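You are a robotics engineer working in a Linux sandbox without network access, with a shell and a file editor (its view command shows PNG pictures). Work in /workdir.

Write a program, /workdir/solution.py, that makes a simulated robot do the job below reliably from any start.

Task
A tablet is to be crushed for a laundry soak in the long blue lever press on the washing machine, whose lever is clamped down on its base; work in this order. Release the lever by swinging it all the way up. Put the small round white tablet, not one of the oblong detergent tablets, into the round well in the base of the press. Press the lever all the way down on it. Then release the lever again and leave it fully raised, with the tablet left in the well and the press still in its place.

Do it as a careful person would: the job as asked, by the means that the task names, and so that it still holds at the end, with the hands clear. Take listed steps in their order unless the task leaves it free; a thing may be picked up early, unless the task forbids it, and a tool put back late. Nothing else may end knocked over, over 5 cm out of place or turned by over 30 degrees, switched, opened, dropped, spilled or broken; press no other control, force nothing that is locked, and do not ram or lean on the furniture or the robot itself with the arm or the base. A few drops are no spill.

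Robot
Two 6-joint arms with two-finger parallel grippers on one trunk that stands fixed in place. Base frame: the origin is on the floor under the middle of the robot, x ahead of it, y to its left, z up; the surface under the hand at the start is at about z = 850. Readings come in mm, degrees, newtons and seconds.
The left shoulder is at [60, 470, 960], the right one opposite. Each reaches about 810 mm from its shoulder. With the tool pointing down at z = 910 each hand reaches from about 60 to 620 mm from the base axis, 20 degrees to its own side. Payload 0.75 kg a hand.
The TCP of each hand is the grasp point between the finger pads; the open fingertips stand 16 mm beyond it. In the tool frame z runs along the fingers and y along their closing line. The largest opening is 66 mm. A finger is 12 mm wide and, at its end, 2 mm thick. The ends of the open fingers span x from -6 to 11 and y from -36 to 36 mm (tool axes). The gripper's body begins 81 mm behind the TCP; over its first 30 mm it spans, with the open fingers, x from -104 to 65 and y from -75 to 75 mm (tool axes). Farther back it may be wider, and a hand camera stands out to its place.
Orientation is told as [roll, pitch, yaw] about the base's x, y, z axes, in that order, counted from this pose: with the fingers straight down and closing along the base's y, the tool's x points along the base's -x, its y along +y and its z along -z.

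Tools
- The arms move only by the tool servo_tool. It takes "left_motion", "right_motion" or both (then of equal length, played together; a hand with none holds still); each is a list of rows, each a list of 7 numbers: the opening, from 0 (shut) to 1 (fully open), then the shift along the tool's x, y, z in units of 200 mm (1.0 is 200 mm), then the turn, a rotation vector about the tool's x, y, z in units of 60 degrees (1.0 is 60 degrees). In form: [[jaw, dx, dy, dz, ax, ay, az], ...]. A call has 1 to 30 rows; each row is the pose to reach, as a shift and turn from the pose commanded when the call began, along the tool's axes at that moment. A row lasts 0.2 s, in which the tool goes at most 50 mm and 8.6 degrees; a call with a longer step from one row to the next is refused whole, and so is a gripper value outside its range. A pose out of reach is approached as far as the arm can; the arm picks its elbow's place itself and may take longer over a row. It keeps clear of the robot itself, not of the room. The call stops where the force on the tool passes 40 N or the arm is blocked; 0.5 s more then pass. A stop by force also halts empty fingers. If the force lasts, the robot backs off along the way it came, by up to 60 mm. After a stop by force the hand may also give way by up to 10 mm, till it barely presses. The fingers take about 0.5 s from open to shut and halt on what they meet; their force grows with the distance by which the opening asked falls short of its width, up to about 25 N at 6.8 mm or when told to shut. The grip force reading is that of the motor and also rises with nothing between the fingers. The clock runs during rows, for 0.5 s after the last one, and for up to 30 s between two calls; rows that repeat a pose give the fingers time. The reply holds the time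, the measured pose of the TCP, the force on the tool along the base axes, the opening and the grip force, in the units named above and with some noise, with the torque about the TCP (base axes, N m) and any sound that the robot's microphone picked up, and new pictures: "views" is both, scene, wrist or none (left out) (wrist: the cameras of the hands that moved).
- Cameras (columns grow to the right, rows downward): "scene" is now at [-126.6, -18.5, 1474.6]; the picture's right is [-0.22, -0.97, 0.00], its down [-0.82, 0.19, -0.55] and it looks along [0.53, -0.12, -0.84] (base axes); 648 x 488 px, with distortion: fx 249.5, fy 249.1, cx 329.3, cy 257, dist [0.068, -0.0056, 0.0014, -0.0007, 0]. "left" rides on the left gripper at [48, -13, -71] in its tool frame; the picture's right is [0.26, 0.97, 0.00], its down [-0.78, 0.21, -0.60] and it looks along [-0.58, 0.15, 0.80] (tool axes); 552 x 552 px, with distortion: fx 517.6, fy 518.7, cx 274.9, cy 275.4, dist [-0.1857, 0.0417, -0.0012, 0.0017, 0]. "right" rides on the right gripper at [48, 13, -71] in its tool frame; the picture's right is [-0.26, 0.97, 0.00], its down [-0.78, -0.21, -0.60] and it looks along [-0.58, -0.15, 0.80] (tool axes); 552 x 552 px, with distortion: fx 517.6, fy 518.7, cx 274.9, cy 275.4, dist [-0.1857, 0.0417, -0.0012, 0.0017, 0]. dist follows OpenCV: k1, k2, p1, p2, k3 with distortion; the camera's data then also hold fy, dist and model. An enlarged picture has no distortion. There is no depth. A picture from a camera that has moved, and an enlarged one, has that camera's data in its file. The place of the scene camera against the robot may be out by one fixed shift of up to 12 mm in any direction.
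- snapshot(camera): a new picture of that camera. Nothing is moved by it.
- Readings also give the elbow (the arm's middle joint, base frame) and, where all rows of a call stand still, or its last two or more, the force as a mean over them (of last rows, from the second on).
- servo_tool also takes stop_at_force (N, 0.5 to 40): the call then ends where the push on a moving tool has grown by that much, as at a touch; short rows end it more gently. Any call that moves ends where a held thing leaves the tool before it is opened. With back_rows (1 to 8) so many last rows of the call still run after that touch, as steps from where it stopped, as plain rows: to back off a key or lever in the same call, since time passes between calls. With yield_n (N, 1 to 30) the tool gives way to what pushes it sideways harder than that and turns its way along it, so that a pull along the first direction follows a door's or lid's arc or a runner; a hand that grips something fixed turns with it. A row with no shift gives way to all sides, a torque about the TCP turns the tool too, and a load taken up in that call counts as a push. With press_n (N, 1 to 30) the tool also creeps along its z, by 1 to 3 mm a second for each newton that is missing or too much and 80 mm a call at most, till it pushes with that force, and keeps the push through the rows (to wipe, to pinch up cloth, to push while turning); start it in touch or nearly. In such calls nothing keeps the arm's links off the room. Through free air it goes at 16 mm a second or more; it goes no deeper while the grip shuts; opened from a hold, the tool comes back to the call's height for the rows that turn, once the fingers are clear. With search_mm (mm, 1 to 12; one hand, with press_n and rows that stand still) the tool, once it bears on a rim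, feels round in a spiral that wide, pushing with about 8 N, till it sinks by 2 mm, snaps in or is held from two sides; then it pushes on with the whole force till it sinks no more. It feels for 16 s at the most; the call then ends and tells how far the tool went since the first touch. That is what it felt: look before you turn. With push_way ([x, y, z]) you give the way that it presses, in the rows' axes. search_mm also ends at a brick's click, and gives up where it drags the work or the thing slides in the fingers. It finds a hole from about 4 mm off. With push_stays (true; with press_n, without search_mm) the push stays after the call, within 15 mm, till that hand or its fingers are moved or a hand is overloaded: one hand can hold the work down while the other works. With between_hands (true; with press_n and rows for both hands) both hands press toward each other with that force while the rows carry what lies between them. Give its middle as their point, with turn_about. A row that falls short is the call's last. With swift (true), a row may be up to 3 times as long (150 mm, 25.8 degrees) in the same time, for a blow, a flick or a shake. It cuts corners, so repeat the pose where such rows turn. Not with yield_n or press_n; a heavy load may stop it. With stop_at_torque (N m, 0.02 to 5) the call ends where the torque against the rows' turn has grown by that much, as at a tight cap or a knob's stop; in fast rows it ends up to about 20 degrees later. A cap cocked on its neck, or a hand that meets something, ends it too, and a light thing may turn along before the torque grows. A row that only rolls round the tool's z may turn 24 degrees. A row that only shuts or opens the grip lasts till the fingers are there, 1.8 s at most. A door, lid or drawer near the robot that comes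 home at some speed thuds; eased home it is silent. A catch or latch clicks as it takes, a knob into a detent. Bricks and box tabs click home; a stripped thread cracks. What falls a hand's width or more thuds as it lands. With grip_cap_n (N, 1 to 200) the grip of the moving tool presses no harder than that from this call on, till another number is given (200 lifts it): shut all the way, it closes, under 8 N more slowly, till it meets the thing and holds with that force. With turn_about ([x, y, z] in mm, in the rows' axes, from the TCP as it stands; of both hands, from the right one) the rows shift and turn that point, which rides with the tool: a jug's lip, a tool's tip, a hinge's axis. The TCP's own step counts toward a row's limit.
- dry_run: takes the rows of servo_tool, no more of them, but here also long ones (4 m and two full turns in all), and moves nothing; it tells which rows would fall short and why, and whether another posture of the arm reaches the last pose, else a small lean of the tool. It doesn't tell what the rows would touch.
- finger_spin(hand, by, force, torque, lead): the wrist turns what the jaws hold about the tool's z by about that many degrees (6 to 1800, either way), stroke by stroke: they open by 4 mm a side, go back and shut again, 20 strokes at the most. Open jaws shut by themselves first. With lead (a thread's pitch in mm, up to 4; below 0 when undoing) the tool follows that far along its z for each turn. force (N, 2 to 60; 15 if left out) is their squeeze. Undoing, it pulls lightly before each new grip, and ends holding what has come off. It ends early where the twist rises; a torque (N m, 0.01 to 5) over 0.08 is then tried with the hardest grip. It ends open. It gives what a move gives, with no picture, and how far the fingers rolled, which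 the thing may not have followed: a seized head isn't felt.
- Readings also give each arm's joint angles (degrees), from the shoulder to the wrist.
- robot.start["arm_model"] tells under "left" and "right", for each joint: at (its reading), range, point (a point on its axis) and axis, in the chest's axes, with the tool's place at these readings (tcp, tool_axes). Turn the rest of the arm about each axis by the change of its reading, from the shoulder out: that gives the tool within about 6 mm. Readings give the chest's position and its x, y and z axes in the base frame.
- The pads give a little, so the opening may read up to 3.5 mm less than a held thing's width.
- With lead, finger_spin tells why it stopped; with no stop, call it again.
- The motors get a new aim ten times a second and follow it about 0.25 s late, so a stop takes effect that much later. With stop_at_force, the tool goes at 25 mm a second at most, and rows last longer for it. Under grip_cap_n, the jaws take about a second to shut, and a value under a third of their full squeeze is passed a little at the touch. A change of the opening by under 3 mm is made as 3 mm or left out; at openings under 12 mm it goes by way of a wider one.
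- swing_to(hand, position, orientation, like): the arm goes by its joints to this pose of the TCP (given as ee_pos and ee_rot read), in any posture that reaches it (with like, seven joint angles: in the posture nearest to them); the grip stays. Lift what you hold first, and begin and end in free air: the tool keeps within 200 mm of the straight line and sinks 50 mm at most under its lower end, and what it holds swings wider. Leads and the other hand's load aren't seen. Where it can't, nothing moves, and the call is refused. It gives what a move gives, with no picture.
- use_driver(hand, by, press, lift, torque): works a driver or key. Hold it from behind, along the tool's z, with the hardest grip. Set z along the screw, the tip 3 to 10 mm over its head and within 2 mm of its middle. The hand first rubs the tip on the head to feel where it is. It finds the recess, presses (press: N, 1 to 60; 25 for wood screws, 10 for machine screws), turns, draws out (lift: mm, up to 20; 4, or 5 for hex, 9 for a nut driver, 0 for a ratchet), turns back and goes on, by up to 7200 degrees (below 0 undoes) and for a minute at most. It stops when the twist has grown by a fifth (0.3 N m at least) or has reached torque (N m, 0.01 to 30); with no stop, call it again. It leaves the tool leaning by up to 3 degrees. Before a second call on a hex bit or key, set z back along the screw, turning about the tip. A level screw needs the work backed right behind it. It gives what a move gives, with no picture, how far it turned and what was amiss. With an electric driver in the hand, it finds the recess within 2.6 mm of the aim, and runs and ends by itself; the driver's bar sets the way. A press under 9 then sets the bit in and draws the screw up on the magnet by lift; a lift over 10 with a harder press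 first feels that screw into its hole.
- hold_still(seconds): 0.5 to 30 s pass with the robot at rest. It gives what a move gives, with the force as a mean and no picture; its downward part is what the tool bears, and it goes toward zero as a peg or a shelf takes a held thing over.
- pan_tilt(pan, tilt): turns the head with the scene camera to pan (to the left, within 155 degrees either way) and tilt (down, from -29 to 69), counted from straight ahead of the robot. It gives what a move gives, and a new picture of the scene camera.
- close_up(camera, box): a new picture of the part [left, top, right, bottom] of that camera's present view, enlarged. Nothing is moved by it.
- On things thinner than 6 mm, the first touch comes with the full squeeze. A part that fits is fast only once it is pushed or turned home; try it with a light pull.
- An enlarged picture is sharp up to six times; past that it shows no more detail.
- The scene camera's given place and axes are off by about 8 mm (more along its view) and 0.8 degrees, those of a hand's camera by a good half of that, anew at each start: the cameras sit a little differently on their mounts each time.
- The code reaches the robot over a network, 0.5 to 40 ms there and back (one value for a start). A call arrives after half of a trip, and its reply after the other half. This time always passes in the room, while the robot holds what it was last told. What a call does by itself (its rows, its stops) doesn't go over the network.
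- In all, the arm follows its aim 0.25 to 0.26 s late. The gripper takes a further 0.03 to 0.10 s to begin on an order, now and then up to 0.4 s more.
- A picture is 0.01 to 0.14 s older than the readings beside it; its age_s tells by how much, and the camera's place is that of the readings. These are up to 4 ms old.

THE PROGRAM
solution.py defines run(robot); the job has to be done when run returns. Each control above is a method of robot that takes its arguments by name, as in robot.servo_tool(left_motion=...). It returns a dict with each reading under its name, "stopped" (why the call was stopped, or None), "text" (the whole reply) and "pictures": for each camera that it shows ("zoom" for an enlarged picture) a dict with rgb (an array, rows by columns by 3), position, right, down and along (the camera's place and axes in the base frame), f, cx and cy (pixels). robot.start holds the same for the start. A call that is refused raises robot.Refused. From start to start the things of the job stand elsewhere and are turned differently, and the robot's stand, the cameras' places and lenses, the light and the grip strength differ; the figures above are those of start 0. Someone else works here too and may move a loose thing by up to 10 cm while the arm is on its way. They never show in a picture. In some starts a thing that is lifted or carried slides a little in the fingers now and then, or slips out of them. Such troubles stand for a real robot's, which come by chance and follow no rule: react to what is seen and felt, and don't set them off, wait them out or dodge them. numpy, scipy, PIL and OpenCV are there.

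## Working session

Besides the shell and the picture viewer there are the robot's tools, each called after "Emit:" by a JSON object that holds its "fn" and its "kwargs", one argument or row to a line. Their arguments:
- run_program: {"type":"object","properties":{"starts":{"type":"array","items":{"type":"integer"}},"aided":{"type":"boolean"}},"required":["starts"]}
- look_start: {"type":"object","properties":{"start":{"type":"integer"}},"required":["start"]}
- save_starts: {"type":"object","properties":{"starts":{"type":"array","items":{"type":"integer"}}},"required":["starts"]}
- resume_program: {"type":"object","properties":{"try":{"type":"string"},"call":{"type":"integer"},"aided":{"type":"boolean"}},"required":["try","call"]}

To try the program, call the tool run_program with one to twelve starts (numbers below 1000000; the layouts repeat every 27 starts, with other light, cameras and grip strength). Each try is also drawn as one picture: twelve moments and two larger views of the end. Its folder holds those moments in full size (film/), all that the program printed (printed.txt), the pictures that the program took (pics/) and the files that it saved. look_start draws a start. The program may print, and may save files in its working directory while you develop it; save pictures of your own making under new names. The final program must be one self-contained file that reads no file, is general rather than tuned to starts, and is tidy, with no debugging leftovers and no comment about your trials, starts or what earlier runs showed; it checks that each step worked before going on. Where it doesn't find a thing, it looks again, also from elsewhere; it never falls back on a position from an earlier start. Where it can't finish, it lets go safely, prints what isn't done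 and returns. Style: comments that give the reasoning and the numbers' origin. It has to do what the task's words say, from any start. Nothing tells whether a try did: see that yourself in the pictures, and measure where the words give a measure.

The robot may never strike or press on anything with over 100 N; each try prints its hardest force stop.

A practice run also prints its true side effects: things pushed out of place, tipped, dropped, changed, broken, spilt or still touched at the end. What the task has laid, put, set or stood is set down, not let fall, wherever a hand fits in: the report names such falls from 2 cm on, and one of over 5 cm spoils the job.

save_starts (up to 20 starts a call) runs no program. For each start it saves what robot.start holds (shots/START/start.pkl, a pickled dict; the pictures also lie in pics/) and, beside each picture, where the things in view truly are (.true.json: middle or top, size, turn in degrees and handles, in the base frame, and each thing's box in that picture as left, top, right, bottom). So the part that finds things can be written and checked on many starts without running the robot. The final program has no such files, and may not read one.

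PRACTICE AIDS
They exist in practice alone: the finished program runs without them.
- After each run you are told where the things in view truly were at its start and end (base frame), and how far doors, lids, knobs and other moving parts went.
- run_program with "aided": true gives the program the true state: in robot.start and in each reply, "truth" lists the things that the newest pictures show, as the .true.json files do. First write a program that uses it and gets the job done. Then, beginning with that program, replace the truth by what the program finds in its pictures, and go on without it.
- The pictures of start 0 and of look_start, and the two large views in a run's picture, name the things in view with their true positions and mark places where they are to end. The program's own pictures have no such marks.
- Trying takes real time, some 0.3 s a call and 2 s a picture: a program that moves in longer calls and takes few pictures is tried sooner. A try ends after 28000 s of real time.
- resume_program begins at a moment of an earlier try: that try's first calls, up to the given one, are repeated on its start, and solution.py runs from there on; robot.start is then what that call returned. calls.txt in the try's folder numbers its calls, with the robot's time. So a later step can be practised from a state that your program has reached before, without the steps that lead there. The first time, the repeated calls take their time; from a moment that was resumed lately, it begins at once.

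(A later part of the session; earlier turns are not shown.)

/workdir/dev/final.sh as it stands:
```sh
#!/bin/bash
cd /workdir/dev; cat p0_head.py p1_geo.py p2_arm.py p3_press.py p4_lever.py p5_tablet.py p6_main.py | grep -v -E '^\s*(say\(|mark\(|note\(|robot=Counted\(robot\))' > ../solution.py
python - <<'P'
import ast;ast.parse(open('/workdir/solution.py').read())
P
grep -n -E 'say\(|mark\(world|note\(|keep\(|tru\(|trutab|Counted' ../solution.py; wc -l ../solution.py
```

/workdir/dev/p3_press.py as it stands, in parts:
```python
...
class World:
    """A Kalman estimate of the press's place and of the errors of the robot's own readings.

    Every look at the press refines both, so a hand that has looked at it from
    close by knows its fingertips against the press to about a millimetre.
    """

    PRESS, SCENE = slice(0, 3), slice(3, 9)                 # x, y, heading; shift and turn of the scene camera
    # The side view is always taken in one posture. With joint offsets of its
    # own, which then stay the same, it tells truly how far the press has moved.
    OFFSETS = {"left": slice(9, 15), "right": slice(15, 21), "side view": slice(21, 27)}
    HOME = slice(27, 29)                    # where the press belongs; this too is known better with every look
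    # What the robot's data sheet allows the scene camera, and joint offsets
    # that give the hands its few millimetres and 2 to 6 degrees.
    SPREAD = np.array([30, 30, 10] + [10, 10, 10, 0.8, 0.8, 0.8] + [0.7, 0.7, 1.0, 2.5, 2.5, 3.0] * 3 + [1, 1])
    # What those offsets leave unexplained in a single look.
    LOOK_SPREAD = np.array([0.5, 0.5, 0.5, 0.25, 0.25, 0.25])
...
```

Emit:
{"fn": "run_program", "kwargs": {
  "starts": [58,70,71,72,73,74,75,76,77,78]
}}

```text
start 58: the program ran to its end; ended at 402 s after 303 calls; force stops 0; side effects: none; picture: runs/164_start58/film.png
truly, at the start (base frame, mm): crusher lever middle [388.0, 0.0, 885.0], turned to 0.0 degrees (shut -100.0, open 0.0); tablet middle [381.0, -120.0, 879.0], turned 90.0 degrees; pill crusher top [421.0, 0.0, 863.0], turned -90.0 degrees; gall soap bar middle [381.0, -120.0, 863.0], turned 90.0 degrees; button middle [401.0, 100.0, 852.0], turned 90.0 degrees; pill crusher middle [391.0, 0.0, 872.0], turned -90.0 degrees; washing machine program dial middle [299.0, -65.0, 776.0], turned to -0.0 degrees (shut 0.0, open 315.0); dosing cup middle [551.0, 140.0, 880.0], turned 90.0 degrees; bottle cap middle [651.0, 20.0, 1063.0], turned -90.0 degrees; washing machine soap drawer middle [390.0, 116.0, 770.0], slid to 0.0 (shut 0.0, open 200.0); washing machine power button middle [307.0, -220.0, 760.0], slid to -0.0 (shut 0.0, open 2.0); sponge middle [500.0, -280.0, 866.0]; tumble dryer start button middle [287.0, 305.0, 760.0], slid to -0.0 (shut 0.0, open 2.0); laundry liquid bottle middle [651.0, 20.0, 959.0], turned -90.0 degrees; washing machine start button middle [307.0, -325.0, 760.0], slid to -0.0 (shut 0.0, open 2.0)
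truly, at the end (base frame, mm): crusher lever middle [483.0, 3.0, 968.0], turned to -100.0 degrees (shut -100.0, open 0.0); tablet middle [-24700.0, 40800.0, -99997.0], turned 94.0 degrees; pill crusher top [419.0, 1.0, 863.0], turned -88.0 degrees; sponge middle [500.0, -280.0, 866.0]; cleaning cloth middle [468.0, 402.0, 853.0], its own corners [[579.0, 288.0, 854.0], [584.0, 505.0, 853.0], [364.0, 512.0, 854.0], [359.0, 294.0, 853.0]], 100% lying open; spray bottle trigger middle [758.0, -263.0, 1075.0], turned to -0.0 degrees (shut 0.0, open 20.0); gall soap bar middle [382.0, -119.0, 863.0], turned 90.0 degrees; dosing cup middle [551.0, 140.0, 880.0], turned 90.0 degrees; button middle [401.0, 100.0, 852.0], turned 90.0 degrees; bottle cap middle [651.0, 20.0, 1063.0], turned -90.0 degrees; detergent tablet middle [650.0, -230.0, 861.0], turned 102.0 degrees; spray bottle middle [751.0, -300.0, 985.0], turned -100.0 degrees; detergent tablet middle [650.0, -170.0, 861.0], turned 108.0 degrees; tablet tub middle [671.0, -200.0, 872.0], turned 90.0 degrees; detergent tablet middle [692.0, -230.0, 861.0], turned 90.0 degrees; washing machine start button middle [307.0, -325.0, 760.0], slid to -0.0 (shut 0.0, open 2.0)
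truly, parts that move: crusher lever turns from -100 (shut) to 0 (open) degrees: 0 at the start, -100 to 0 on the way, -100 at the end; washing machine program dial turns from 0 (shut) to 315 (open) degrees: -0 at the start, -0 to -0 on the way, -0 at the end; washing machine soap drawer slides from 0 (shut) to 200 (open) mm: 0 at the start, 0 to 0 on the way, 0 at the end; washing machine power button slides from 0 (shut) to 2 (open) mm: -0 at the start, -0 to -0 on the way, -0 at the end; tumble dryer start button slides from 0 (shut) to 2 (open) mm: -0 at the start, -0 to -0 on the way, -0 at the end; washing machine start button slides from 0 (shut) to 2 (open) mm: -0 at the start, -0 to -0 on the way, -0 at the end; spray bottle trigger turns from 0 (shut) to 20 (open) degrees: -0 at the start, -0 to -0 on the way, -0 at the end; tumble dryer power button slides from 0 (shut) to 2 (open) mm: -0 at the start, -0 to -0 on the way, -0 at the end
Done: the tablet lies crushed in the well, and the lever is fully raised.

start 70: the program ran to its end; ended at 426 s after 323 calls; force stops 0; side effects: none; picture: runs/164_start70/film.png
truly, at the start (base frame, mm): crusher lever middle [472.0, -50.0, 885.0], turned to 0.0 degrees (shut -100.0, open 0.0); tablet middle [465.0, -170.0, 879.0], turned 90.0 degrees; pill crusher top [505.0, -50.0, 863.0], turned -90.0 degrees; gall soap bar middle [465.0, -170.0, 863.0], turned 90.0 degrees; button middle [485.0, 50.0, 852.0], turned 90.0 degrees; pill crusher middle [475.0, -50.0, 872.0], turned -90.0 degrees; washing machine program dial middle [299.0, -115.0, 776.0], turned to -0.0 degrees (shut 0.0, open 315.0); washing machine soap drawer middle [390.0, 66.0, 770.0], slid to 0.0 (shut 0.0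, open 200.0); washing machine power button middle [307.0, -270.0, 760.0], slid to -0.0 (shut 0.0, open 2.0); sponge middle [500.0, -330.0, 866.0]; tumble dryer start button middle [287.0, 255.0, 760.0], slid to -0.0 (shut 0.0, open 2.0)
truly, at the end (base frame, mm): crusher lever middle [568.0, -41.0, 968.0], turned to -100.0 degrees (shut -100.0, open 0.0); tablet middle [-24716.0, 40740.0, -99997.0], turned 99.0 degrees; pill crusher top [504.0, -45.0, 863.0], turned -86.0 degrees; sponge middle [500.0, -330.0, 866.0]; cleaning cloth middle [468.0, 352.0, 853.0], its own corners [[579.0, 238.0, 854.0], [584.0, 455.0, 853.0], [364.0, 462.0, 854.0], [359.0, 244.0, 853.0]], 100% lying open; gall soap bar middle [466.0, -165.0, 863.0], turned 90.0 degrees; pill crusher middle [474.0, -47.0, 872.0], turned -86.0 degrees; button middle [485.0, 50.0, 852.0], turned 90.0 degrees; dosing cup middle [635.0, 90.0, 880.0], turned 90.0 degrees; bottle cap middle [735.0, -30.0, 1063.0], turned -90.0 degrees; spray bottle trigger middle [842.0, -313.0, 1075.0], turned to -0.0 degrees (shut 0.0, open 20.0); detergent tablet middle [734.0, -280.0, 861.0], turned 102.0 degrees; detergent tablet middle [734.0, -220.0, 861.0], turned 108.0 degrees
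truly, parts that move: crusher lever turns from -100 (shut) to 0 (open) degrees: 0 at the start, -100 to 0 on the way, -100 at the end; washing machine program dial turns from 0 (shut) to 315 (open) degrees: -0 at the start, -0 to -0 on the way, -0 at the end; washing machine soap drawer slides from 0 (shut) to 200 (open) mm: 0 at the start, 0 to 0 on the way, 0 at the end; washing machine power button slides from 0 (shut) to 2 (open) mm: -0 at the start, -0 to -0 on the way, -0 at the end; tumble dryer start button slides from 0 (shut) to 2 (open) mm: -0 at the start, -0 to -0 on the way, -0 at the end; washing machine start button slides from 0 (shut) to 2 (open) mm: -0 at the start, -0 to -0 on the way, -0 at the end; spray bottle trigger turns from 0 (shut) to 20 (open) degrees: -0 at the start, -0 to -0 on the way, -0 at the end; washer tap turns from 0 (shut) to 90 (open) degrees: 90 at the start, 90 to 90 on the way, 90 at the end
Done: the tablet lies crushed in the well, and the lever is fully raised.

start 71: the program ran to its end; ended at 417 s after 323 calls; force stops 0; side effects: none; picture: runs/164_start71/film.png
truly, at the start (base frame, mm): crusher lever middle [397.0, -50.0, 885.0], turned to 0.0 degrees (shut -100.0, open 0.0); tablet middle [390.0, -170.0, 879.0], turned 90.0 degrees; pill crusher top [430.0, -50.0, 863.0], turned -90.0 degrees; gall soap bar middle [390.0, -170.0, 863.0], turned 90.0 degrees; button middle [410.0, 50.0, 852.0], turned 90.0 degrees; pill crusher middle [400.0, -50.0, 872.0], turned -90.0 degrees; washing machine program dial middle [299.0, -115.0, 776.0], turned to -0.0 degrees (shut 0.0, open 315.0); sponge middle [500.0, -330.0, 866.0]; dosing cup middle [560.0, 90.0, 880.0], turned 90.0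 degrees; bottle cap middle [660.0, -30.0, 1063.0], turned -90.0 degrees; washing machine soap drawer middle [390.0, 66.0, 770.0], slid to 0.0 (shut 0.0, open 200.0); washing machine power button middle [307.0, -270.0, 760.0], slid to -0.0 (shut 0.0, open 2.0); tumble dryer start button middle [287.0, 255.0, 760.0], slid to -0.0 (shut 0.0, open 2.0); laundry liquid bottle middle [660.0, -30.0, 959.0], turned -90.0 degrees; washing machine start button middle [307.0, -375.0, 760.0], slid to -0.0 (shut 0.0, open 2.0); cleaning cloth middle [468.0, 352.0, 853.0], its own corners [[579.0, 238.0, 854.0], [584.0, 455.0, 853.0], [364.0, 462.0, 854.0], [359.0, 244.0, 853.0]], 100% lying open
truly, at the end (base frame, mm): crusher lever middle [495.0, -43.0, 968.0], turned to -100.0 degrees (shut -100.0, open 0.0); tablet middle [-24700.0, 40750.0, -99997.0], turned 100.0 degrees; pill crusher top [431.0, -47.0, 863.0], turned -87.0 degrees; cleaning cloth middle [468.0, 352.0, 853.0], its own corners [[579.0, 238.0, 854.0], [584.0, 455.0, 853.0], [364.0, 462.0, 854.0], [359.0, 244.0, 853.0]], 100% lying open; sponge middle [500.0, -330.0, 866.0]; gall soap bar middle [391.0, -170.0, 863.0], turned 90.0 degrees; spray bottle trigger middle [766.0, -313.0, 1075.0], turned to -0.0 degrees (shut 0.0, open 20.0); bottle cap middle [660.0, -30.0, 1063.0], turned -90.0 degrees; dosing cup middle [560.0, 90.0, 880.0], turned 90.0 degrees; detergent tablet middle [659.0, -280.0, 861.0], turned 102.0 degrees; pill crusher middle [401.0, -48.0, 872.0], turned -87.0 degrees; button middle [410.0, 50.0, 852.0], turned 90.0 degrees; detergent tablet middle [659.0, -220.0, 861.0], turned 108.0 degrees; tablet tub middle [680.0, -250.0, 872.0], turned 90.0 degrees; spray bottle middle [759.0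, -350.0, 985.0], turned -100.0 degrees; detergent tablet middle [701.0, -280.0, 861.0], turned 90.0 degrees
truly, parts that move: crusher lever turns from -100 (shut) to 0 (open) degrees: 0 at the start, -100 to 0 on the way, -100 at the end; washing machine program dial turns from 0 (shut) to 315 (open) degrees: -0 at the start, -0 to -0 on the way, -0 at the end; washing machine soap drawer slides from 0 (shut) to 200 (open) mm: 0 at the start, 0 to 0 on the way, 0 at the end; washing machine power button slides from 0 (shut) to 2 (open) mm: -0 at the start, -0 to -0 on the way, -0 at the end; tumble dryer start button slides from 0 (shut) to 2 (open) mm: -0 at the start, -0 to -0 on the way, -0 at the end; washing machine start button slides from 0 (shut) to 2 (open) mm: -0 at the start, -0 to -0 on the way, -0 at the end; tumble dryer power button slides from 0 (shut) to 2 (open) mm: -0 at the start, -0 to -0 on the way, -0 at the end; spray bottle trigger turns from 0 (shut) to 20 (open) degrees: -0 at the start, -0 to -0 on the way, -0 at the end
Done: the tablet lies crushed in the well, and the lever is fully raised.

start 72: the program ran to its end; ended at 508 s after 384 calls; force stops 2, the hardest at 40 N; side effects: none; picture: runs/164_start72/film.png
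truly, at the start (base frame, mm): crusher lever middle [455.0, 50.0, 885.0], turned to 0.0 degrees (shut -100.0, open 0.0); tablet middle [448.0, -70.0, 879.0], turned 90.0 degrees; pill crusher top [488.0, 50.0, 863.0], turned -90.0 degrees; gall soap bar middle [448.0, -70.0, 863.0], turned 90.0 degrees; button middle [468.0, 150.0, 852.0], turned 90.0 degrees; pill crusher middle [458.0, 50.0, 872.0], turned -90.0 degrees; washing machine program dial middle [349.0, -15.0, 776.0], turned to -0.0 degrees (shut 0.0, open 315.0); washing machine soap drawer middle [440.0, 166.0, 770.0], slid to 0.0 (shut 0.0, open 200.0); washing machine power button middle [357.0, -170.0, 760.0], slid to -0.0 (shut 0.0, open 2.0); sponge middle [550.0, -230.0, 866.0]; dosing cup middle [618.0, 190.0, 880.0], turned 90.0 degrees; tumble dryer start button middle [337.0, 355.0, 760.0], slid to -0.0 (shut 0.0, open 2.0); bottle cap middle [718.0, 70.0, 1063.0], turned -90.0 degrees; washing machine start button middle [357.0, -275.0, 760.0], slid to -0.0 (shut 0.0, open 2.0)
truly, at the end (base frame, mm): crusher lever middle [550.0, 58.0, 968.0], turned to -100.0 degrees (shut -100.0, open 0.0); tablet middle [-24650.0, 40850.0, -99997.0], turned 93.0 degrees; pill crusher top [486.0, 53.0, 863.0], turned -86.0 degrees; sponge middle [550.0, -230.0, 866.0]; button middle [468.0, 150.0, 852.0], turned 90.0 degrees; cleaning cloth middle [518.0, 452.0, 853.0], its own corners [[629.0, 338.0, 854.0], [634.0, 555.0, 853.0], [414.0, 562.0, 854.0], [409.0, 344.0, 853.0]], 100% lying open; dosing cup middle [618.0, 190.0, 880.0], turned 90.0 degrees; gall soap bar middle [448.0, -67.0, 863.0], turned 90.0 degrees; bottle cap middle [718.0, 70.0, 1063.0], turned -90.0 degrees; pill crusher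 middle [456.0, 51.0, 872.0], turned -86.0 degrees; washing machine start button middle [357.0, -275.0, 760.0], slid to -0.0 (shut 0.0, open 2.0); spray bottle trigger middle [825.0, -213.0, 1075.0], turned to -0.0 degrees (shut 0.0, open 20.0); washing machine soap drawer middle [440.0, 166.0, 770.0], slid to 0.0 (shut 0.0, open 200.0); washing machine power button middle [357.0, -170.0, 760.0], slid to -0.0 (shut 0.0, open 2.0); laundry liquid bottle middle [718.0, 70.0, 959.0], turned -90.0 degrees; detergent tablet middle [717.0, -180.0, 861.0], turned 102.0 degrees
truly, parts that move: crusher lever turns from -100 (shut) to 0 (open) degrees: 0 at the start, -100 to 0 on the way, -100 at the end; washing machine program dial turns from 0 (shut) to 315 (open) degrees: -0 at the start, -0 to -0 on the way, -0 at the end; washing machine soap drawer slides from 0 (shut) to 200 (open) mm: 0 at the start, 0 to 0 on the way, 0 at the end; washing machine power button slides from 0 (shut) to 2 (open) mm: -0 at the start, -0 to -0 on the way, -0 at the end; tumble dryer start button slides from 0 (shut) to 2 (open) mm: -0 at the start, -0 to -0 on the way, -0 at the end; washing machine start button slides from 0 (shut) to 2 (open) mm: -0 at the start, -0 to -0 on the way, -0 at the end; tumble dryer power button slides from 0 (shut) to 2 (open) mm: -0 at the start, -0 to -0 on the way, -0 at the end; spray bottle trigger turns from 0 (shut) to 20 (open) degrees: -0 at the start, -0 to -0 on the way, -0 at the end
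Done: the tablet lies crushed in the well, and the lever is fully raised.

start 73: the program ran to its end; ended at 414 s after 314 calls; force stops 2, the hardest at 40 N; side effects: none; picture: runs/164_start73/film.png
truly, at the start (base frame, mm): crusher lever middle [451.0, 0.0, 885.0], turned to 0.0 degrees (shut -100.0, open 0.0); tablet middle [444.0, -120.0, 879.0], turned 90.0 degrees; pill crusher top [484.0, 0.0, 863.0], turned -90.0 degrees; gall soap bar middle [444.0, -120.0, 863.0], turned 90.0 degrees; button middle [464.0, 100.0, 852.0], turned 90.0 degrees; pill crusher middle [454.0, 0.0, 872.0], turned -90.0 degrees; washing machine program dial middle [349.0, -65.0, 776.0], turned to -0.0 degrees (shut 0.0, open 315.0); washing machine power button middle [357.0, -220.0, 760.0], slid to -0.0 (shut 0.0, open 2.0); washing machine soap drawer middle [440.0, 116.0, 770.0], slid to 0.0 (shut 0.0, open 200.0); sponge middle [550.0, -280.0, 866.0]; tumble dryer start button middle [337.0, 305.0, 760.0], slid to -0.0 (shut 0.0, open 2.0); dosing cup middle [614.0, 140.0, 880.0], turned 90.0 degrees
truly, at the end (base frame, mm): crusher lever middle [549.0, 6.0, 968.0], turned to -100.0 degrees (shut -100.0, open 0.0); tablet middle [-24666.0, 40790.0, -99997.0], turned 92.0 degrees; pill crusher top [485.0, 2.0, 863.0], turned -87.0 degrees; sponge middle [550.0, -280.0, 866.0]; cleaning cloth middle [518.0, 402.0, 853.0], its own corners [[629.0, 288.0, 854.0], [634.0, 505.0, 853.0], [414.0, 512.0, 854.0], [409.0, 294.0, 853.0]], 100% lying open; gall soap bar middle [444.0, -115.0, 863.0], turned 90.0 degrees; button middle [464.0, 100.0, 852.0], turned 90.0 degrees; dosing cup middle [614.0, 140.0, 880.0], turned 90.0 degrees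; washing machine start button middle [357.0, -325.0, 760.0], slid to -0.0 (shut 0.0, open 2.0); spray bottle trigger middle [820.0, -263.0, 1075.0], turned to -0.0 degrees (shut 0.0, open 20.0); tumble dryer start button middle [337.0, 305.0, 760.0], slid to -0.0 (shut 0.0, open 2.0); washing machine power button middle [357.0, -220.0, 760.0], slid to -0.0 (shut 0.0, open 2.0); bottle cap middle [714.0, 20.0, 1063.0], turned -90.0 degrees; tumble dryer power button middle [337.0, 410.0, 760.0], slid to -0.0 (shut 0.0, open 2.0); detergent tablet middle [713.0, -230.0, 861.0], turned 102.0 degrees; pill crusher middle [455.0, 0.0, 872.0], turned -87.0 degrees
truly, parts that move: crusher lever turns from -100 (shut) to 0 (open) degrees: 0 at the start, -100 to 0 on the way, -100 at the end; washing machine program dial turns from 0 (shut) to 315 (open) degrees: -0 at the start, -0 to -0 on the way, -0 at the end; washing machine power button slides from 0 (shut) to 2 (open) mm: -0 at the start, -0 to -0 on the way, -0 at the end; washing machine soap drawer slides from 0 (shut) to 200 (open) mm: 0 at the start, 0 to 0 on the way, 0 at the end; tumble dryer start button slides from 0 (shut) to 2 (open) mm: -0 at the start, -0 to -0 on the way, -0 at the end; tumble dryer power button slides from 0 (shut) to 2 (open) mm: -0 at the start, -0 to -0 on the way, -0 at the end; washing machine start button slides from 0 (shut) to 2 (open) mm: -0 at the start, -0 to -0 on the way, -0 at the end; spray bottle trigger turns from 0 (shut) to 20 (open) degrees: -0 at the start, -0 to -0 on the way, -0 at the end
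Done: the tablet lies crushed in the well, and the lever is fully raised.

start 74: the program ran to its end; ended at 453 s after 339 calls; force stops 1, the hardest at 40 N; side effects: none; picture: runs/164_start74/film.png
truly, at the start (base frame, mm): crusher lever middle [406.0, 0.0, 885.0], turned to 0.0 degrees (shut -100.0, open 0.0); tablet middle [399.0, -120.0, 879.0], turned 90.0 degrees; pill crusher top [439.0, 0.0, 863.0], turned -90.0 degrees; gall soap bar middle [399.0, -120.0, 863.0], turned 90.0 degrees; button middle [419.0, 100.0, 852.0], turned 90.0 degrees; pill crusher middle [409.0, 0.0, 872.0], turned -90.0 degrees; washing machine program dial middle [299.0, -65.0, 776.0], turned to -0.0 degrees (shut 0.0, open 315.0); washing machine soap drawer middle [390.0, 116.0, 770.0], slid to 0.0 (shut 0.0, open 200.0); sponge middle [500.0, -280.0, 866.0]; dosing cup middle [569.0, 140.0, 880.0], turned 90.0 degrees; bottle cap middle [669.0, 20.0, 1063.0], turned -90.0 degrees; washing machine power button middle [307.0, -220.0, 760.0], slid to -0.0 (shut 0.0, open 2.0)
truly, at the end (base frame, mm): crusher lever middle [502.0, 6.0, 968.0], turned to -100.0 degrees (shut -100.0, open 0.0); tablet middle [-24716.0, 40790.0, -99997.0], turned 92.0 degrees; pill crusher top [439.0, 3.0, 863.0], turned -88.0 degrees; sponge middle [500.0, -280.0, 866.0]; cleaning cloth middle [468.0, 402.0, 853.0], its own corners [[579.0, 288.0, 854.0], [584.0, 505.0, 853.0], [364.0, 512.0, 854.0], [359.0, 294.0, 853.0]], 100% lying open; gall soap bar middle [400.0, -118.0, 863.0], turned 90.0 degrees; dosing cup middle [569.0, 140.0, 880.0], turned 90.0 degrees; spray bottle trigger middle [776.0, -263.0, 1075.0], turned to -0.0 degrees (shut 0.0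, open 20.0); button middle [419.0, 100.0, 852.0], turned 90.0 degrees; bottle cap middle [669.0, 20.0, 1063.0], turned -90.0 degrees; detergent tablet middle [668.0, -230.0, 861.0], turned 102.0 degrees; spray bottle middle [770.0, -299.0, 985.0], turned -100.0 degrees; detergent tablet middle [668.0, -170.0, 861.0], turned 108.0 degrees; tablet tub middle [689.0, -200.0, 872.0], turned 90.0 degrees; washing machine start button middle [307.0, -325.0, 760.0], slid to -0.0 (shut 0.0, open 2.0); washing machine power button middle [307.0, -220.0, 760.0], slid to -0.0 (shut 0.0, open 2.0)
truly, parts that move: crusher lever turns from -100 (shut) to 0 (open) degrees: 0 at the start, -100 to 0 on the way, -100 at the end; washing machine program dial turns from 0 (shut) to 315 (open) degrees: -0 at the start, -0 to -0 on the way, -0 at the end; washing machine soap drawer slides from 0 (shut) to 200 (open) mm: 0 at the start, 0 to 0 on the way, 0 at the end; washing machine power button slides from 0 (shut) to 2 (open) mm: -0 at the start, -0 to -0 on the way, -0 at the end; tumble dryer start button slides from 0 (shut) to 2 (open) mm: -0 at the start, -0 to -0 on the way, -0 at the end; tumble dryer power button slides from 0 (shut) to 2 (open) mm: -0 at the start, -0 to -0 on the way, -0 at the end; washing machine start button slides from 0 (shut) to 2 (open) mm: -0 at the start, -0 to -0 on the way, -0 at the end; spray bottle trigger turns from 0 (shut) to 20 (open) degrees: -0 at the start, -0 to -0 on the way, -0 at the end
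Done: the tablet lies crushed in the well, and the lever is fully raised.

start 75: the program ran to its end; ended at 436 s after 328 calls; force stops 0; side effects: none; picture: runs/164_start75/film.png
truly, at the start (base frame, mm): crusher lever middle [398.0, 50.0, 885.0], turned to 0.0 degrees (shut -100.0, open 0.0); tablet middle [391.0, -70.0, 879.0], turned 90.0 degrees; pill crusher top [431.0, 50.0, 863.0], turned -90.0 degrees; pill crusher middle [401.0, 50.0, 872.0], turned -90.0 degrees; button middle [411.0, 150.0, 852.0], turned 90.0 degrees; gall soap bar middle [391.0, -70.0, 863.0], turned 90.0 degrees; washing machine program dial middle [299.0, -15.0, 776.0], turned to -0.0 degrees (shut 0.0, open 315.0); bottle cap middle [661.0, 70.0, 1063.0], turned -90.0 degrees; washing machine soap drawer middle [390.0, 166.0, 770.0], slid to 0.0 (shut 0.0, open 200.0); dosing cup middle [561.0, 190.0, 880.0], turned 90.0 degrees; sponge middle [500.0, -230.0, 866.0]; washing machine start button middle [307.0, -275.0, 760.0], slid to -0.0 (shut 0.0, open 2.0); laundry liquid bottle middle [661.0, 70.0, 959.0], turned -90.0 degrees
truly, at the end (base frame, mm): crusher lever middle [495.0, 52.0, 968.0], turned to -100.0 degrees (shut -100.0, open 0.0); tablet middle [-24700.0, 40850.0, -99997.0], turned 92.0 degrees; pill crusher top [431.0, 51.0, 863.0], turned -89.0 degrees; sponge middle [500.0, -230.0, 866.0]; dosing cup middle [561.0, 190.0, 880.0], turned 90.0 degrees; bottle cap middle [661.0, 70.0, 1063.0], turned -90.0 degrees; button middle [411.0, 150.0, 852.0], turned 90.0 degrees; cleaning cloth middle [468.0, 452.0, 853.0], its own corners [[579.0, 338.0, 854.0], [584.0, 555.0, 853.0], [364.0, 562.0, 854.0], [359.0, 344.0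, 853.0]], 100% lying open; spray bottle trigger middle [768.0, -213.0, 1075.0], turned to -0.0 degrees (shut 0.0, open 20.0); gall soap bar middle [392.0, -70.0, 863.0], turned 90.0 degrees; pill crusher middle [401.0, 50.0, 872.0], turned -89.0 degrees; laundry liquid bottle middle [661.0, 70.0, 959.0], turned -90.0 degrees; detergent tablet middle [660.0, -180.0, 861.0], turned 102.0 degrees; spray bottle middle [761.0, -250.0, 985.0], turned -100.0 degrees; washing machine start button middle [307.0, -275.0, 760.0], slid to -0.0 (shut 0.0, open 2.0); washing machine soap drawer middle [390.0, 166.0, 770.0], slid to 0.0 (shut 0.0, open 200.0)
truly, parts that move: crusher lever turns from -100 (shut) to 0 (open) degrees: 0 at the start, -100 to 0 on the way, -100 at the end; washing machine program dial turns from 0 (shut) to 315 (open) degrees: -0 at the start, -0 to -0 on the way, -0 at the end; washing machine soap drawer slides from 0 (shut) to 200 (open) mm: 0 at the start, 0 to 0 on the way, 0 at the end; washing machine start button slides from 0 (shut) to 2 (open) mm: -0 at the start, -0 to -0 on the way, -0 at the end; tumble dryer start button slides from 0 (shut) to 2 (open) mm: -0 at the start, -0 to -0 on the way, -0 at the end; spray bottle trigger turns from 0 (shut) to 20 (open) degrees: -0 at the start, -0 to -0 on the way, -0 at the end; washing machine power button slides from 0 (shut) to 2 (open) mm: -0 at the start, -0 to -0 on the way, -0 at the end; tumble dryer power button slides from 0 (shut) to 2 (open) mm: -0 at the start, -0 to -0 on the way, -0 at the end
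Done: the tablet lies crushed in the well, and the lever is fully raised.

start 76: the program ran to its end; ended at 404 s after 310 calls; force stops 0; side effects: none; picture: runs/164_start76/film.png
truly, at the start (base frame, mm): crusher lever middle [437.0, -14.0, 885.0], turned to 0.0 degrees (shut -100.0, open 0.0); tablet middle [430.0, -134.0, 879.0], turned 90.0 degrees; pill crusher top [470.0, -14.0, 863.0], turned -90.0 degrees; gall soap bar middle [430.0, -134.0, 863.0], turned 90.0 degrees; button middle [450.0, 86.0, 852.0], turned 90.0 degrees; pill crusher middle [440.0, -14.0, 872.0], turned -90.0 degrees; washing machine program dial middle [299.0, -115.0, 776.0], turned to -0.0 degrees (shut 0.0, open 315.0); washing machine soap drawer middle [390.0, 66.0, 770.0], slid to 0.0 (shut 0.0, open 200.0); tumble dryer start button middle [287.0, 255.0, 760.0], slid to -0.0 (shut 0.0, open 2.0); washing machine power button middle [307.0, -270.0, 760.0], slid to -0.0 (shut 0.0, open 2.0); dosing cup middle [600.0, 126.0, 880.0], turned 90.0 degrees; sponge middle [500.0, -330.0, 866.0]; cleaning cloth middle [468.0, 352.0, 853.0], its own corners [[579.0, 238.0, 854.0], [584.0, 455.0, 853.0], [364.0, 462.0, 854.0], [359.0, 244.0, 853.0]], 100% lying open; bottle cap middle [700.0, 6.0, 1063.0], turned -90.0 degrees
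truly, at the end (base frame, mm): crusher lever middle [530.0, -7.0, 968.0], turned to -100.0 degrees (shut -100.0, open 0.0); tablet middle [-24716.0, 40740.0, -99997.0], turned 94.0 degrees; pill crusher top [467.0, -11.0, 863.0], turned -86.0 degrees; sponge middle [500.0, -330.0, 866.0]; cleaning cloth middle [468.0, 352.0, 853.0], its own corners [[579.0, 238.0, 854.0], [584.0, 455.0, 853.0], [364.0, 462.0, 854.0], [359.0, 244.0, 853.0]], 100% lying open; gall soap bar middle [433.0, -133.0, 863.0], turned 90.0 degrees; button middle [450.0, 86.0, 852.0], turned 90.0 degrees; dosing cup middle [600.0, 126.0, 880.0], turned 90.0 degrees; spray bottle trigger middle [807.0, -278.0, 1075.0], turned to -0.0 degrees (shut 0.0, open 20.0); bottle cap middle [700.0, 6.0, 1063.0], turned -90.0 degrees; detergent tablet middle [699.0, -244.0, 861.0], turned 102.0 degrees; pill crusher middle [437.0, -13.0, 872.0], turned -86.0 degrees; washing machine power button middle [307.0, -270.0, 760.0], slid to -0.0 (shut 0.0, open 2.0); washing machine start button middle [307.0, -375.0, 760.0], slid to -0.0 (shut 0.0, open 2.0); tumble dryer start button middle [287.0, 255.0, 760.0], slid to -0.0 (shut 0.0, open 2.0); tumble dryer power button middle [287.0, 360.0, 760.0], slid to -0.0 (shut 0.0, open 2.0)
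truly, parts that move: crusher lever turns from -100 (shut) to 0 (open) degrees: 0 at the start, -100 to 0 on the way, -100 at the end; washing machine program dial turns from 0 (shut) to 315 (open) degrees: -0 at the start, -0 to -0 on the way, -0 at the end; washing machine soap drawer slides from 0 (shut) to 200 (open) mm: 0 at the start, 0 to 0 on the way, 0 at the end; tumble dryer start button slides from 0 (shut) to 2 (open) mm: -0 at the start, -0 to -0 on the way, -0 at the end; washing machine power button slides from 0 (shut) to 2 (open) mm: -0 at the start, -0 to -0 on the way, -0 at the end; tumble dryer power button slides from 0 (shut) to 2 (open) mm: -0 at the start, -0 to -0 on the way, -0 at the end; washing machine start button slides from 0 (shut) to 2 (open) mm: -0 at the start, -0 to -0 on the way, -0 at the end; spray bottle trigger turns from 0 (shut) to 20 (open) degrees: -0 at the start, -0 to -0 on the way, -0 at the end
Done: the tablet lies crushed in the well, and the lever is fully raised.

start 77: the program ran to its end; ended at 446 s after 342 calls; force stops 0; side effects: none; picture: runs/164_start77/film.png
truly, at the start (base frame, mm): crusher lever middle [459.0, 50.0, 885.0], turned to 0.0 degrees (shut -100.0, open 0.0); tablet middle [452.0, -70.0, 879.0], turned 90.0 degrees; pill crusher top [492.0, 50.0, 863.0], turned -90.0 degrees; gall soap bar middle [452.0, -70.0, 863.0], turned 90.0 degrees; button middle [472.0, 150.0, 852.0], turned 90.0 degrees; pill crusher middle [462.0, 50.0, 872.0], turned -90.0 degrees; washing machine program dial middle [349.0, -15.0, 776.0], turned to -0.0 degrees (shut 0.0, open 315.0); washing machine soap drawer middle [440.0, 166.0, 770.0], slid to 0.0 (shut 0.0, open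 200.0); washing machine power button middle [357.0, -170.0, 760.0], slid to -0.0 (shut 0.0, open 2.0); dosing cup middle [622.0, 190.0, 880.0], turned 90.0 degrees; sponge middle [550.0, -230.0, 866.0]; bottle cap middle [722.0, 70.0, 1063.0], turned -90.0 degrees; tumble dryer start button middle [337.0, 355.0, 760.0], slid to -0.0 (shut 0.0, open 2.0); washing machine start button middle [357.0, -275.0, 760.0], slid to -0.0 (shut 0.0, open 2.0)
truly, at the end (base frame, mm): crusher lever middle [554.0, 55.0, 968.0], turned to -100.0 degrees (shut -100.0, open 0.0); tablet middle [-24650.0, 40850.0, -99997.0], turned 95.0 degrees; pill crusher top [491.0, 53.0, 863.0], turned -88.0 degrees; sponge middle [550.0, -230.0, 866.0]; button middle [472.0, 150.0, 852.0], turned 90.0 degrees; cleaning cloth middle [518.0, 452.0, 853.0], its own corners [[629.0, 338.0, 854.0], [634.0, 555.0, 853.0], [414.0, 562.0, 854.0], [409.0, 344.0, 853.0]], 100% lying open; dosing cup middle [622.0, 190.0, 880.0], turned 90.0 degrees; gall soap bar middle [453.0, -69.0, 863.0], turned 90.0 degrees; bottle cap middle [722.0, 70.0, 1063.0], turned -90.0 degrees; pill crusher middle [461.0, 52.0, 872.0], turned -88.0 degrees; washing machine start button middle [357.0, -275.0, 760.0], slid to -0.0 (shut 0.0, open 2.0); tumble dryer start button middle [337.0, 355.0, 760.0], slid to -0.0 (shut 0.0, open 2.0); washing machine soap drawer middle [440.0, 166.0, 770.0], slid to 0.0 (shut 0.0, open 200.0); spray bottle trigger middle [829.0, -213.0, 1075.0], turned to -0.0 degrees (shut 0.0, open 20.0); washing machine power button middle [357.0, -170.0, 760.0], slid to -0.0 (shut 0.0, open 2.0); tumble dryer power button middle [337.0, 460.0, 760.0], slid to -0.0 (shut 0.0, open 2.0)
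truly, parts that move: crusher lever turns from -100 (shut) to 0 (open) degrees: 0 at the start, -100 to 0 on the way, -100 at the end; washing machine program dial turns from 0 (shut) to 315 (open) degrees: -0 at the start, -0 to -0 on the way, -0 at the end; washing machine soap drawer slides from 0 (shut) to 200 (open) mm: 0 at the start, 0 to 0 on the way, 0 at the end; washing machine power button slides from 0 (shut) to 2 (open) mm: -0 at the start, -0 to -0 on the way, -0 at the end; tumble dryer start button slides from 0 (shut) to 2 (open) mm: -0 at the start, -0 to -0 on the way, -0 at the end; washing machine start button slides from 0 (shut) to 2 (open) mm: -0 at the start, -0 to -0 on the way, -0 at the end; tumble dryer power button slides from 0 (shut) to 2 (open) mm: -0 at the start, -0 to -0 on the way, -0 at the end; spray bottle trigger turns from 0 (shut) to 20 (open) degrees: -0 at the start, -0 to -0 on the way, -0 at the end
Done: the tablet lies crushed in the well, and the lever is fully raised.

start 78: the program ran to its end; ended at 389 s after 294 calls; force stops 0; side effects: none; picture: runs/164_start78/film.png
truly, at the start (base frame, mm): crusher lever middle [380.0, 0.0, 885.0], turned to 0.0 degrees (shut -100.0, open 0.0); tablet middle [373.0, -120.0, 879.0], turned 90.0 degrees; pill crusher top [413.0, 0.0, 863.0], turned -90.0 degrees; gall soap bar middle [373.0, -120.0, 863.0], turned 90.0 degrees; button middle [393.0, 100.0, 852.0], turned 90.0 degrees; pill crusher middle [383.0, 0.0, 872.0], turned -90.0 degrees; washing machine program dial middle [299.0, -65.0, 776.0], turned to -0.0 degrees (shut 0.0, open 315.0); dosing cup middle [543.0, 140.0, 880.0], turned 90.0 degrees; bottle cap middle [643.0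, 20.0, 1063.0], turned -90.0 degrees; sponge middle [500.0, -280.0, 866.0]; washing machine soap drawer middle [390.0, 116.0, 770.0], slid to 0.0 (shut 0.0, open 200.0); washing machine power button middle [307.0, -220.0, 760.0], slid to -0.0 (shut 0.0, open 2.0); tumble dryer start button middle [287.0, 305.0, 760.0], slid to -0.0 (shut 0.0, open 2.0); washing machine start button middle [307.0, -325.0, 760.0], slid to -0.0 (shut 0.0, open 2.0); laundry liquid bottle middle [643.0, 20.0, 959.0], turned -90.0 degrees
truly, at the end (base frame, mm): crusher lever middle [478.0, -5.0, 968.0], turned to -100.0 degrees (shut -100.0, open 0.0); tablet middle [-24700.0, 40800.0, -99997.0], turned 94.0 degrees; pill crusher top [414.0, -3.0, 863.0], turned -92.0 degrees; sponge middle [500.0, -280.0, 866.0]; cleaning cloth middle [468.0, 402.0, 853.0], its own corners [[579.0, 288.0, 854.0], [584.0, 505.0, 853.0], [364.0, 512.0, 854.0], [359.0, 294.0, 853.0]], 100% lying open; spray bottle trigger middle [750.0, -263.0, 1075.0], turned to -0.0 degrees (shut 0.0, open 20.0); dosing cup middle [543.0, 140.0, 880.0], turned 90.0 degrees; gall soap bar middle [373.0, -115.0, 863.0], turned 90.0 degrees; bottle cap middle [643.0, 20.0, 1063.0], turned -90.0 degrees; button middle [393.0, 100.0, 852.0], turned 90.0 degrees; detergent tablet middle [642.0, -230.0, 861.0], turned 102.0 degrees; spray bottle middle [743.0, -300.0, 985.0], turned -100.0 degrees; detergent tablet middle [642.0, -170.0, 861.0], turned 108.0 degrees; tablet tub middle [663.0, -200.0, 872.0], turned 90.0 degrees; detergent tablet middle [684.0, -230.0, 861.0], turned 90.0 degrees; washing machine start button middle [307.0, -325.0, 760.0], slid to -0.0 (shut 0.0, open 2.0)
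truly, parts that move: crusher lever turns from -100 (shut) to 0 (open) degrees: 0 at the start, -100 to 0 on the way, -100 at the end; washing machine program dial turns from 0 (shut) to 315 (open) degrees: -0 at the start, -0 to -0 on the way, -0 at the end; washing machine soap drawer slides from 0 (shut) to 200 (open) mm: 0 at the start, 0 to 0 on the way, 0 at the end; washing machine power button slides from 0 (shut) to 2 (open) mm: -0 at the start, -0 to -0 on the way, -0 at the end; tumble dryer start button slides from 0 (shut) to 2 (open) mm: -0 at the start, -0 to -0 on the way, -0 at the end; washing machine start button slides from 0 (shut) to 2 (open) mm: -0 at the start, -0 to -0 on the way, -0 at the end; tumble dryer power button slides from 0 (shut) to 2 (open) mm: -0 at the start, -0 to -0 on the way, -0 at the end; spray bottle trigger turns from 0 (shut) to 20 (open) degrees: -0 at the start, -0 to -0 on the way, -0 at the end
Done: the tablet lies crushed in the well, and the lever is fully raised.
```

```bash
cd /workdir/runs; for s in 58 70 71 72 73 74 75 76 77 78; do echo "== $s: $(grep -E '^(touch|bore|DOWN|seat|seek|sight|close|grip|side view|the )|q0' 164_start$s/log.txt | sed -E 's/\[[^]]*\]//g; s/side view/sv/; s/ +/ /g' | tr '\n' ';' | cut -c1-420)"; done
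```

```text
== 58: sv -0.1 -0.2 ;sv 101.1 2.4 ;sight 0.76 26.0 ;close 0.8 ;grip 17.0 8.9 ;seat 0.67 ;touch -0.58 2324 ;bore 10.2 ;bore 2.4 ;sv -0.1 -0.9 ;DOWN -0.1 ;sv 101.0 2.9 ;
== 70: sv -0.1 0.1 ;sv 100.5 -0.9 ;sight 0.73 26.0 ;close 0.81 ;grip 16.8 9.1 ;seat 0.69 ;touch -0.9 1500 ;bore 8.6 ;bore 7.8 ;bore 1.3 ;sv -0.0 -0.0 ;DOWN -0.0 ;sv 100.4 3.7 ;
== 71: sv -0.1 0.2 ;sv 100.6 1.2 ;sight 0.69 26.0 ;close 0.78 ;grip 16.7 8.6 ;seat 0.72 ;touch -0.38 1535 ;bore 8.8 ;bore 1.5 ;sv -0.1 1.1 ;DOWN -0.1 ;sv 100.5 4.4 ;
== 72: sv 0.1 -0.2 ;sv 60.2 2.2 ;sv 100.5 5.3 ;sight 0.77 26.0 ;close 0.76 ;grip 17.0 8.2 ;seat 0.67 ;sv 84.2 2.8 ;touch -1.01 4339 ;bore 0.8 ;sv -0.0 0.9 ;DOWN -0.0 ;sv 100.7 4.1 ;
== 73: sv -0.0 0.5 ;sv 100.5 3.7 ;sight 0.78 26.0 ;close 0.81 ;grip 16.9 9.1 ;seat 0.71 ;touch -0.01 3962 ;bore 7.8 ;bore 6.8 ;bore 0.7 ;sv -0.1 0.5 ;DOWN -0.1 ;sv 100.7 6.0 ;
== 74: sv -0.1 1.5 ;sv 100.4 2.5 ;sight 0.74 26.0 ;close 0.77 ;grip 17.0 8.4 ;seat 0.69 ;touch -0.57 3551 ;bore 8.4 ;bore 2.1 ;sv -0.1 -0.5 ;DOWN -0.1 ;sv 70.8 3.0 ;sv 100.5 4.5 ;
== 75: sv 0.3 0.2 ;sv 100.9 2.1 ;sight 0.73 26.0 ;close 0.74 ;grip 17.2 8.6 ;seat 0.63 ;touch -0.86 2468 ;bore 9.6 ;bore 9.3 ;bore 2.1 ;sv 0.0 -2.0 ;DOWN 0.0 ;sv 100.8 2.6 ;
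== 76: sv 0.1 0.8 ;sv 100.6 4.8 ;sight 0.75 26.0 ;close 0.8 ;grip 16.8 9.0 ;seat 0.69 ;touch -0.95 1500 ;bore 8.9 ;bore 1.9 ;sv -0.1 2.1 ;DOWN -0.1 ;sv 100.7 5.8 ;
== 77: sv 0.0 0.1 ;sv 100.9 2.5 ;sight 0.75 26.0 ;close 0.76 ;grip 17.1 9.0 ;seat 0.66 ;touch -0.26 1610 ;bore 9.3 ;bore 9.0 ;bore 8.6 ;bore 1.7 ;sv -0.2 -0.2 ;DOWN -0.2 ;sv 101.0 3.1 ;
== 78: sv -0.2 0.4 ;sv 100.9 2.3 ;sight 0.79 26.0 ;close 0.78 ;grip 16.8 8.7 ;seat 0.61 ;touch -0.66 4014 ;bore 2.1 ;sv -0.1 -2.2 ;DOWN -0.1 ;sv 101.2 1.3 ;
```

View /workdir/runs/164_start78/film.png

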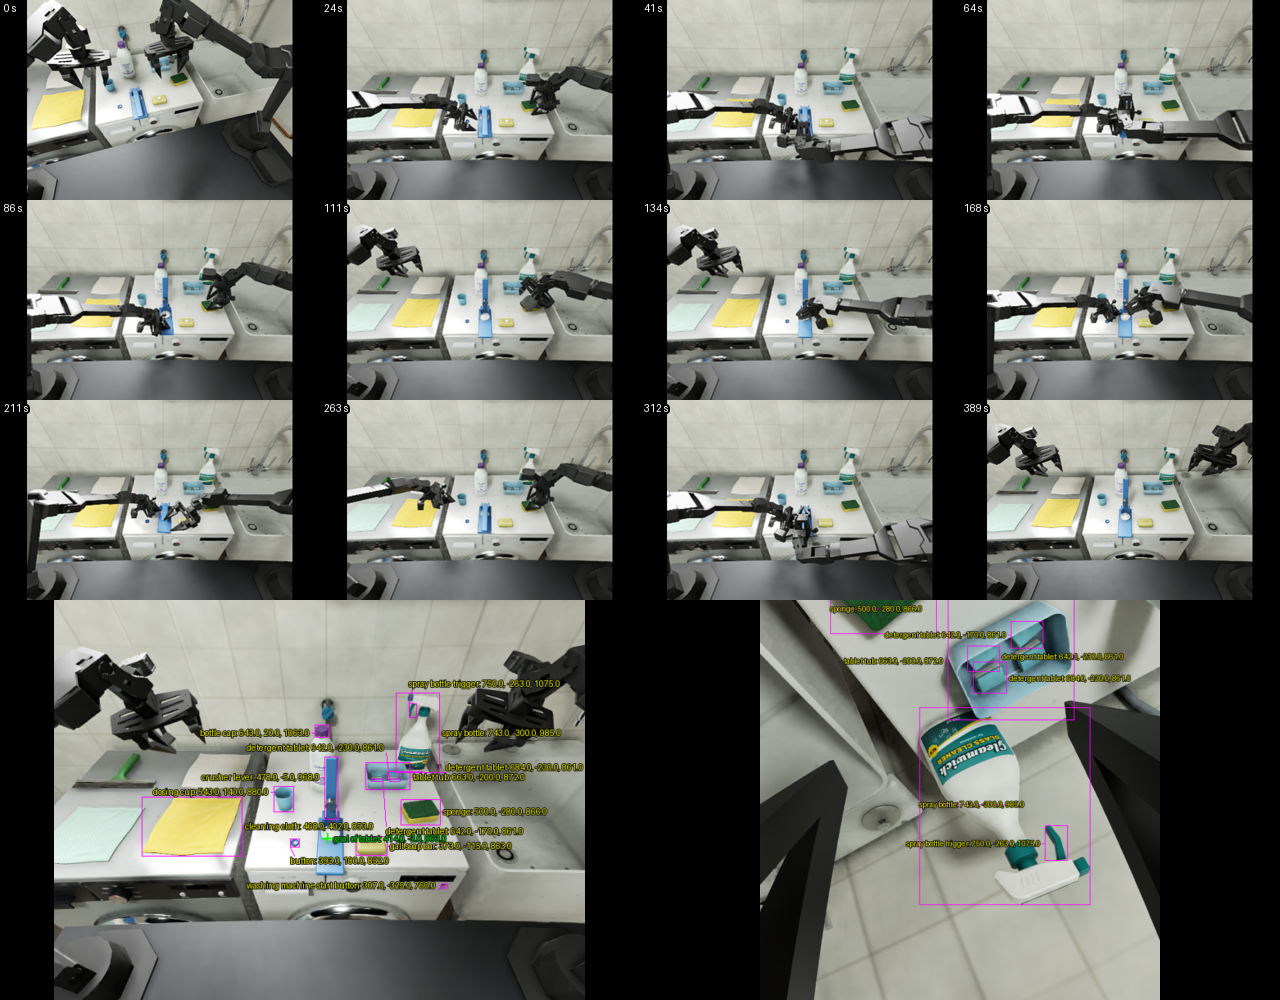

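```bash
cd /workdir/runs; python -c "
from PIL import Image
import glob
W=Image.new('RGB',(1600,800))
for i,s in enumerate((70,73,77,78)):
    F=sorted(glob.glob(f'164_start{s}/tab_*.jpg'))
    for j,f in enumerate(F[-2:]):W.paste(Image.open(f).resize((400,400)),(400*i,400*j))
W.save('/tmp/a.jpg')"; grep -h -o "seat 0\.[0-9]*" 164_start*/log.txt | tr '\n' ' '; cd ../dev; ./final.sh; python -m pyflakes ../solution.py 2>&1 | head
```

```text
seat 0.67 seat 0.28 seat 0.69 seat 0.31 seat 0.72 seat 0.33 seat 0.67 seat 0.35 seat 0.71 seat 0.31 seat 0.69 seat 0.36 seat 0.63 seat 0.25 seat 0.69 seat 0.35 seat 0.66 seat 0.34 seat 0.61 seat 0.28 1484 ../solution.py
python3.13: No module named pyflakes
```

View /tmp/a.jpg

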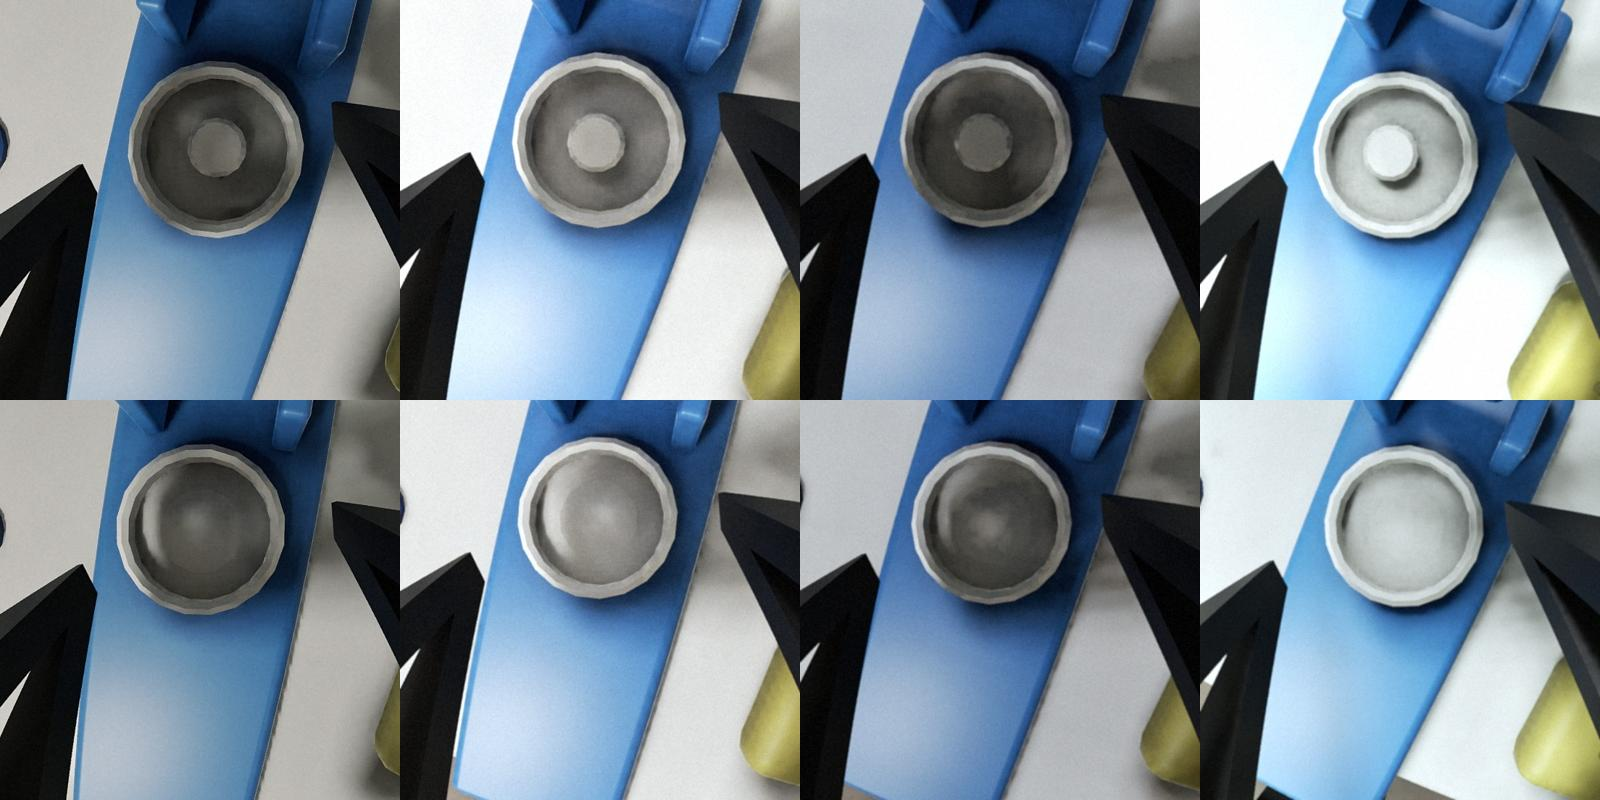

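```bash
cd /workdir/runs/164_start73; ls pics | tr '\n' ' ' | sed 's/[0-9]*_[a-z]*\.json //g'; ls fit*s.jpg
```

```text
000_left.png 000_right.png 000_scene.png 002_left.png 004_right.png 010_scene.png 011_zoom.png 012_zoom.png 014_right.png 018_left.png 020_left.png 030_right.png 032_right.png 044_left.png 049_left.png 051_left.png 053_left.png 066_left.png 068_left.png 071_left.png 073_left.png 079_left.png 081_left.png 083_left.png 086_left.png 093_right.png 107_zoom.png 112_right.png 115_right.png 130_right.png 141_right.png 148_left.png 150_left.png 160_right.png 162_right.png 260_right.png 266_left.png 268_left.png 278_right.png 280_right.png 291_left.png 295_left.png 297_left.png 299_left.png 311_left.png 313_left.png 315_left.png 317_left.png 322_left.png 324_left.png 326_left.png 329_left.png 335_right.png 347_right.png fit_02_s.jpg
fit_07_s.jpg
fit_14_s.jpg
fit_19_s.jpg
```

```bash
cd /workdir/runs/164_start73/pics; python -c "
from PIL import Image, ImageOps
W=Image.new('RGB',(1500,500))
for i,(f,b) in enumerate((('093_right.png',(150,110,370,330)),('335_right.png',(150,110,370,330)),('347_right.png',(130,30,350,250)))):W.paste(ImageOps.autocontrast(Image.open(f).convert('RGB').crop(b).resize((500,500),Image.LANCZOS)),(500*i,0))
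W.save('/tmp/a.jpg',quality=92)"
```

```text
(no output)
```

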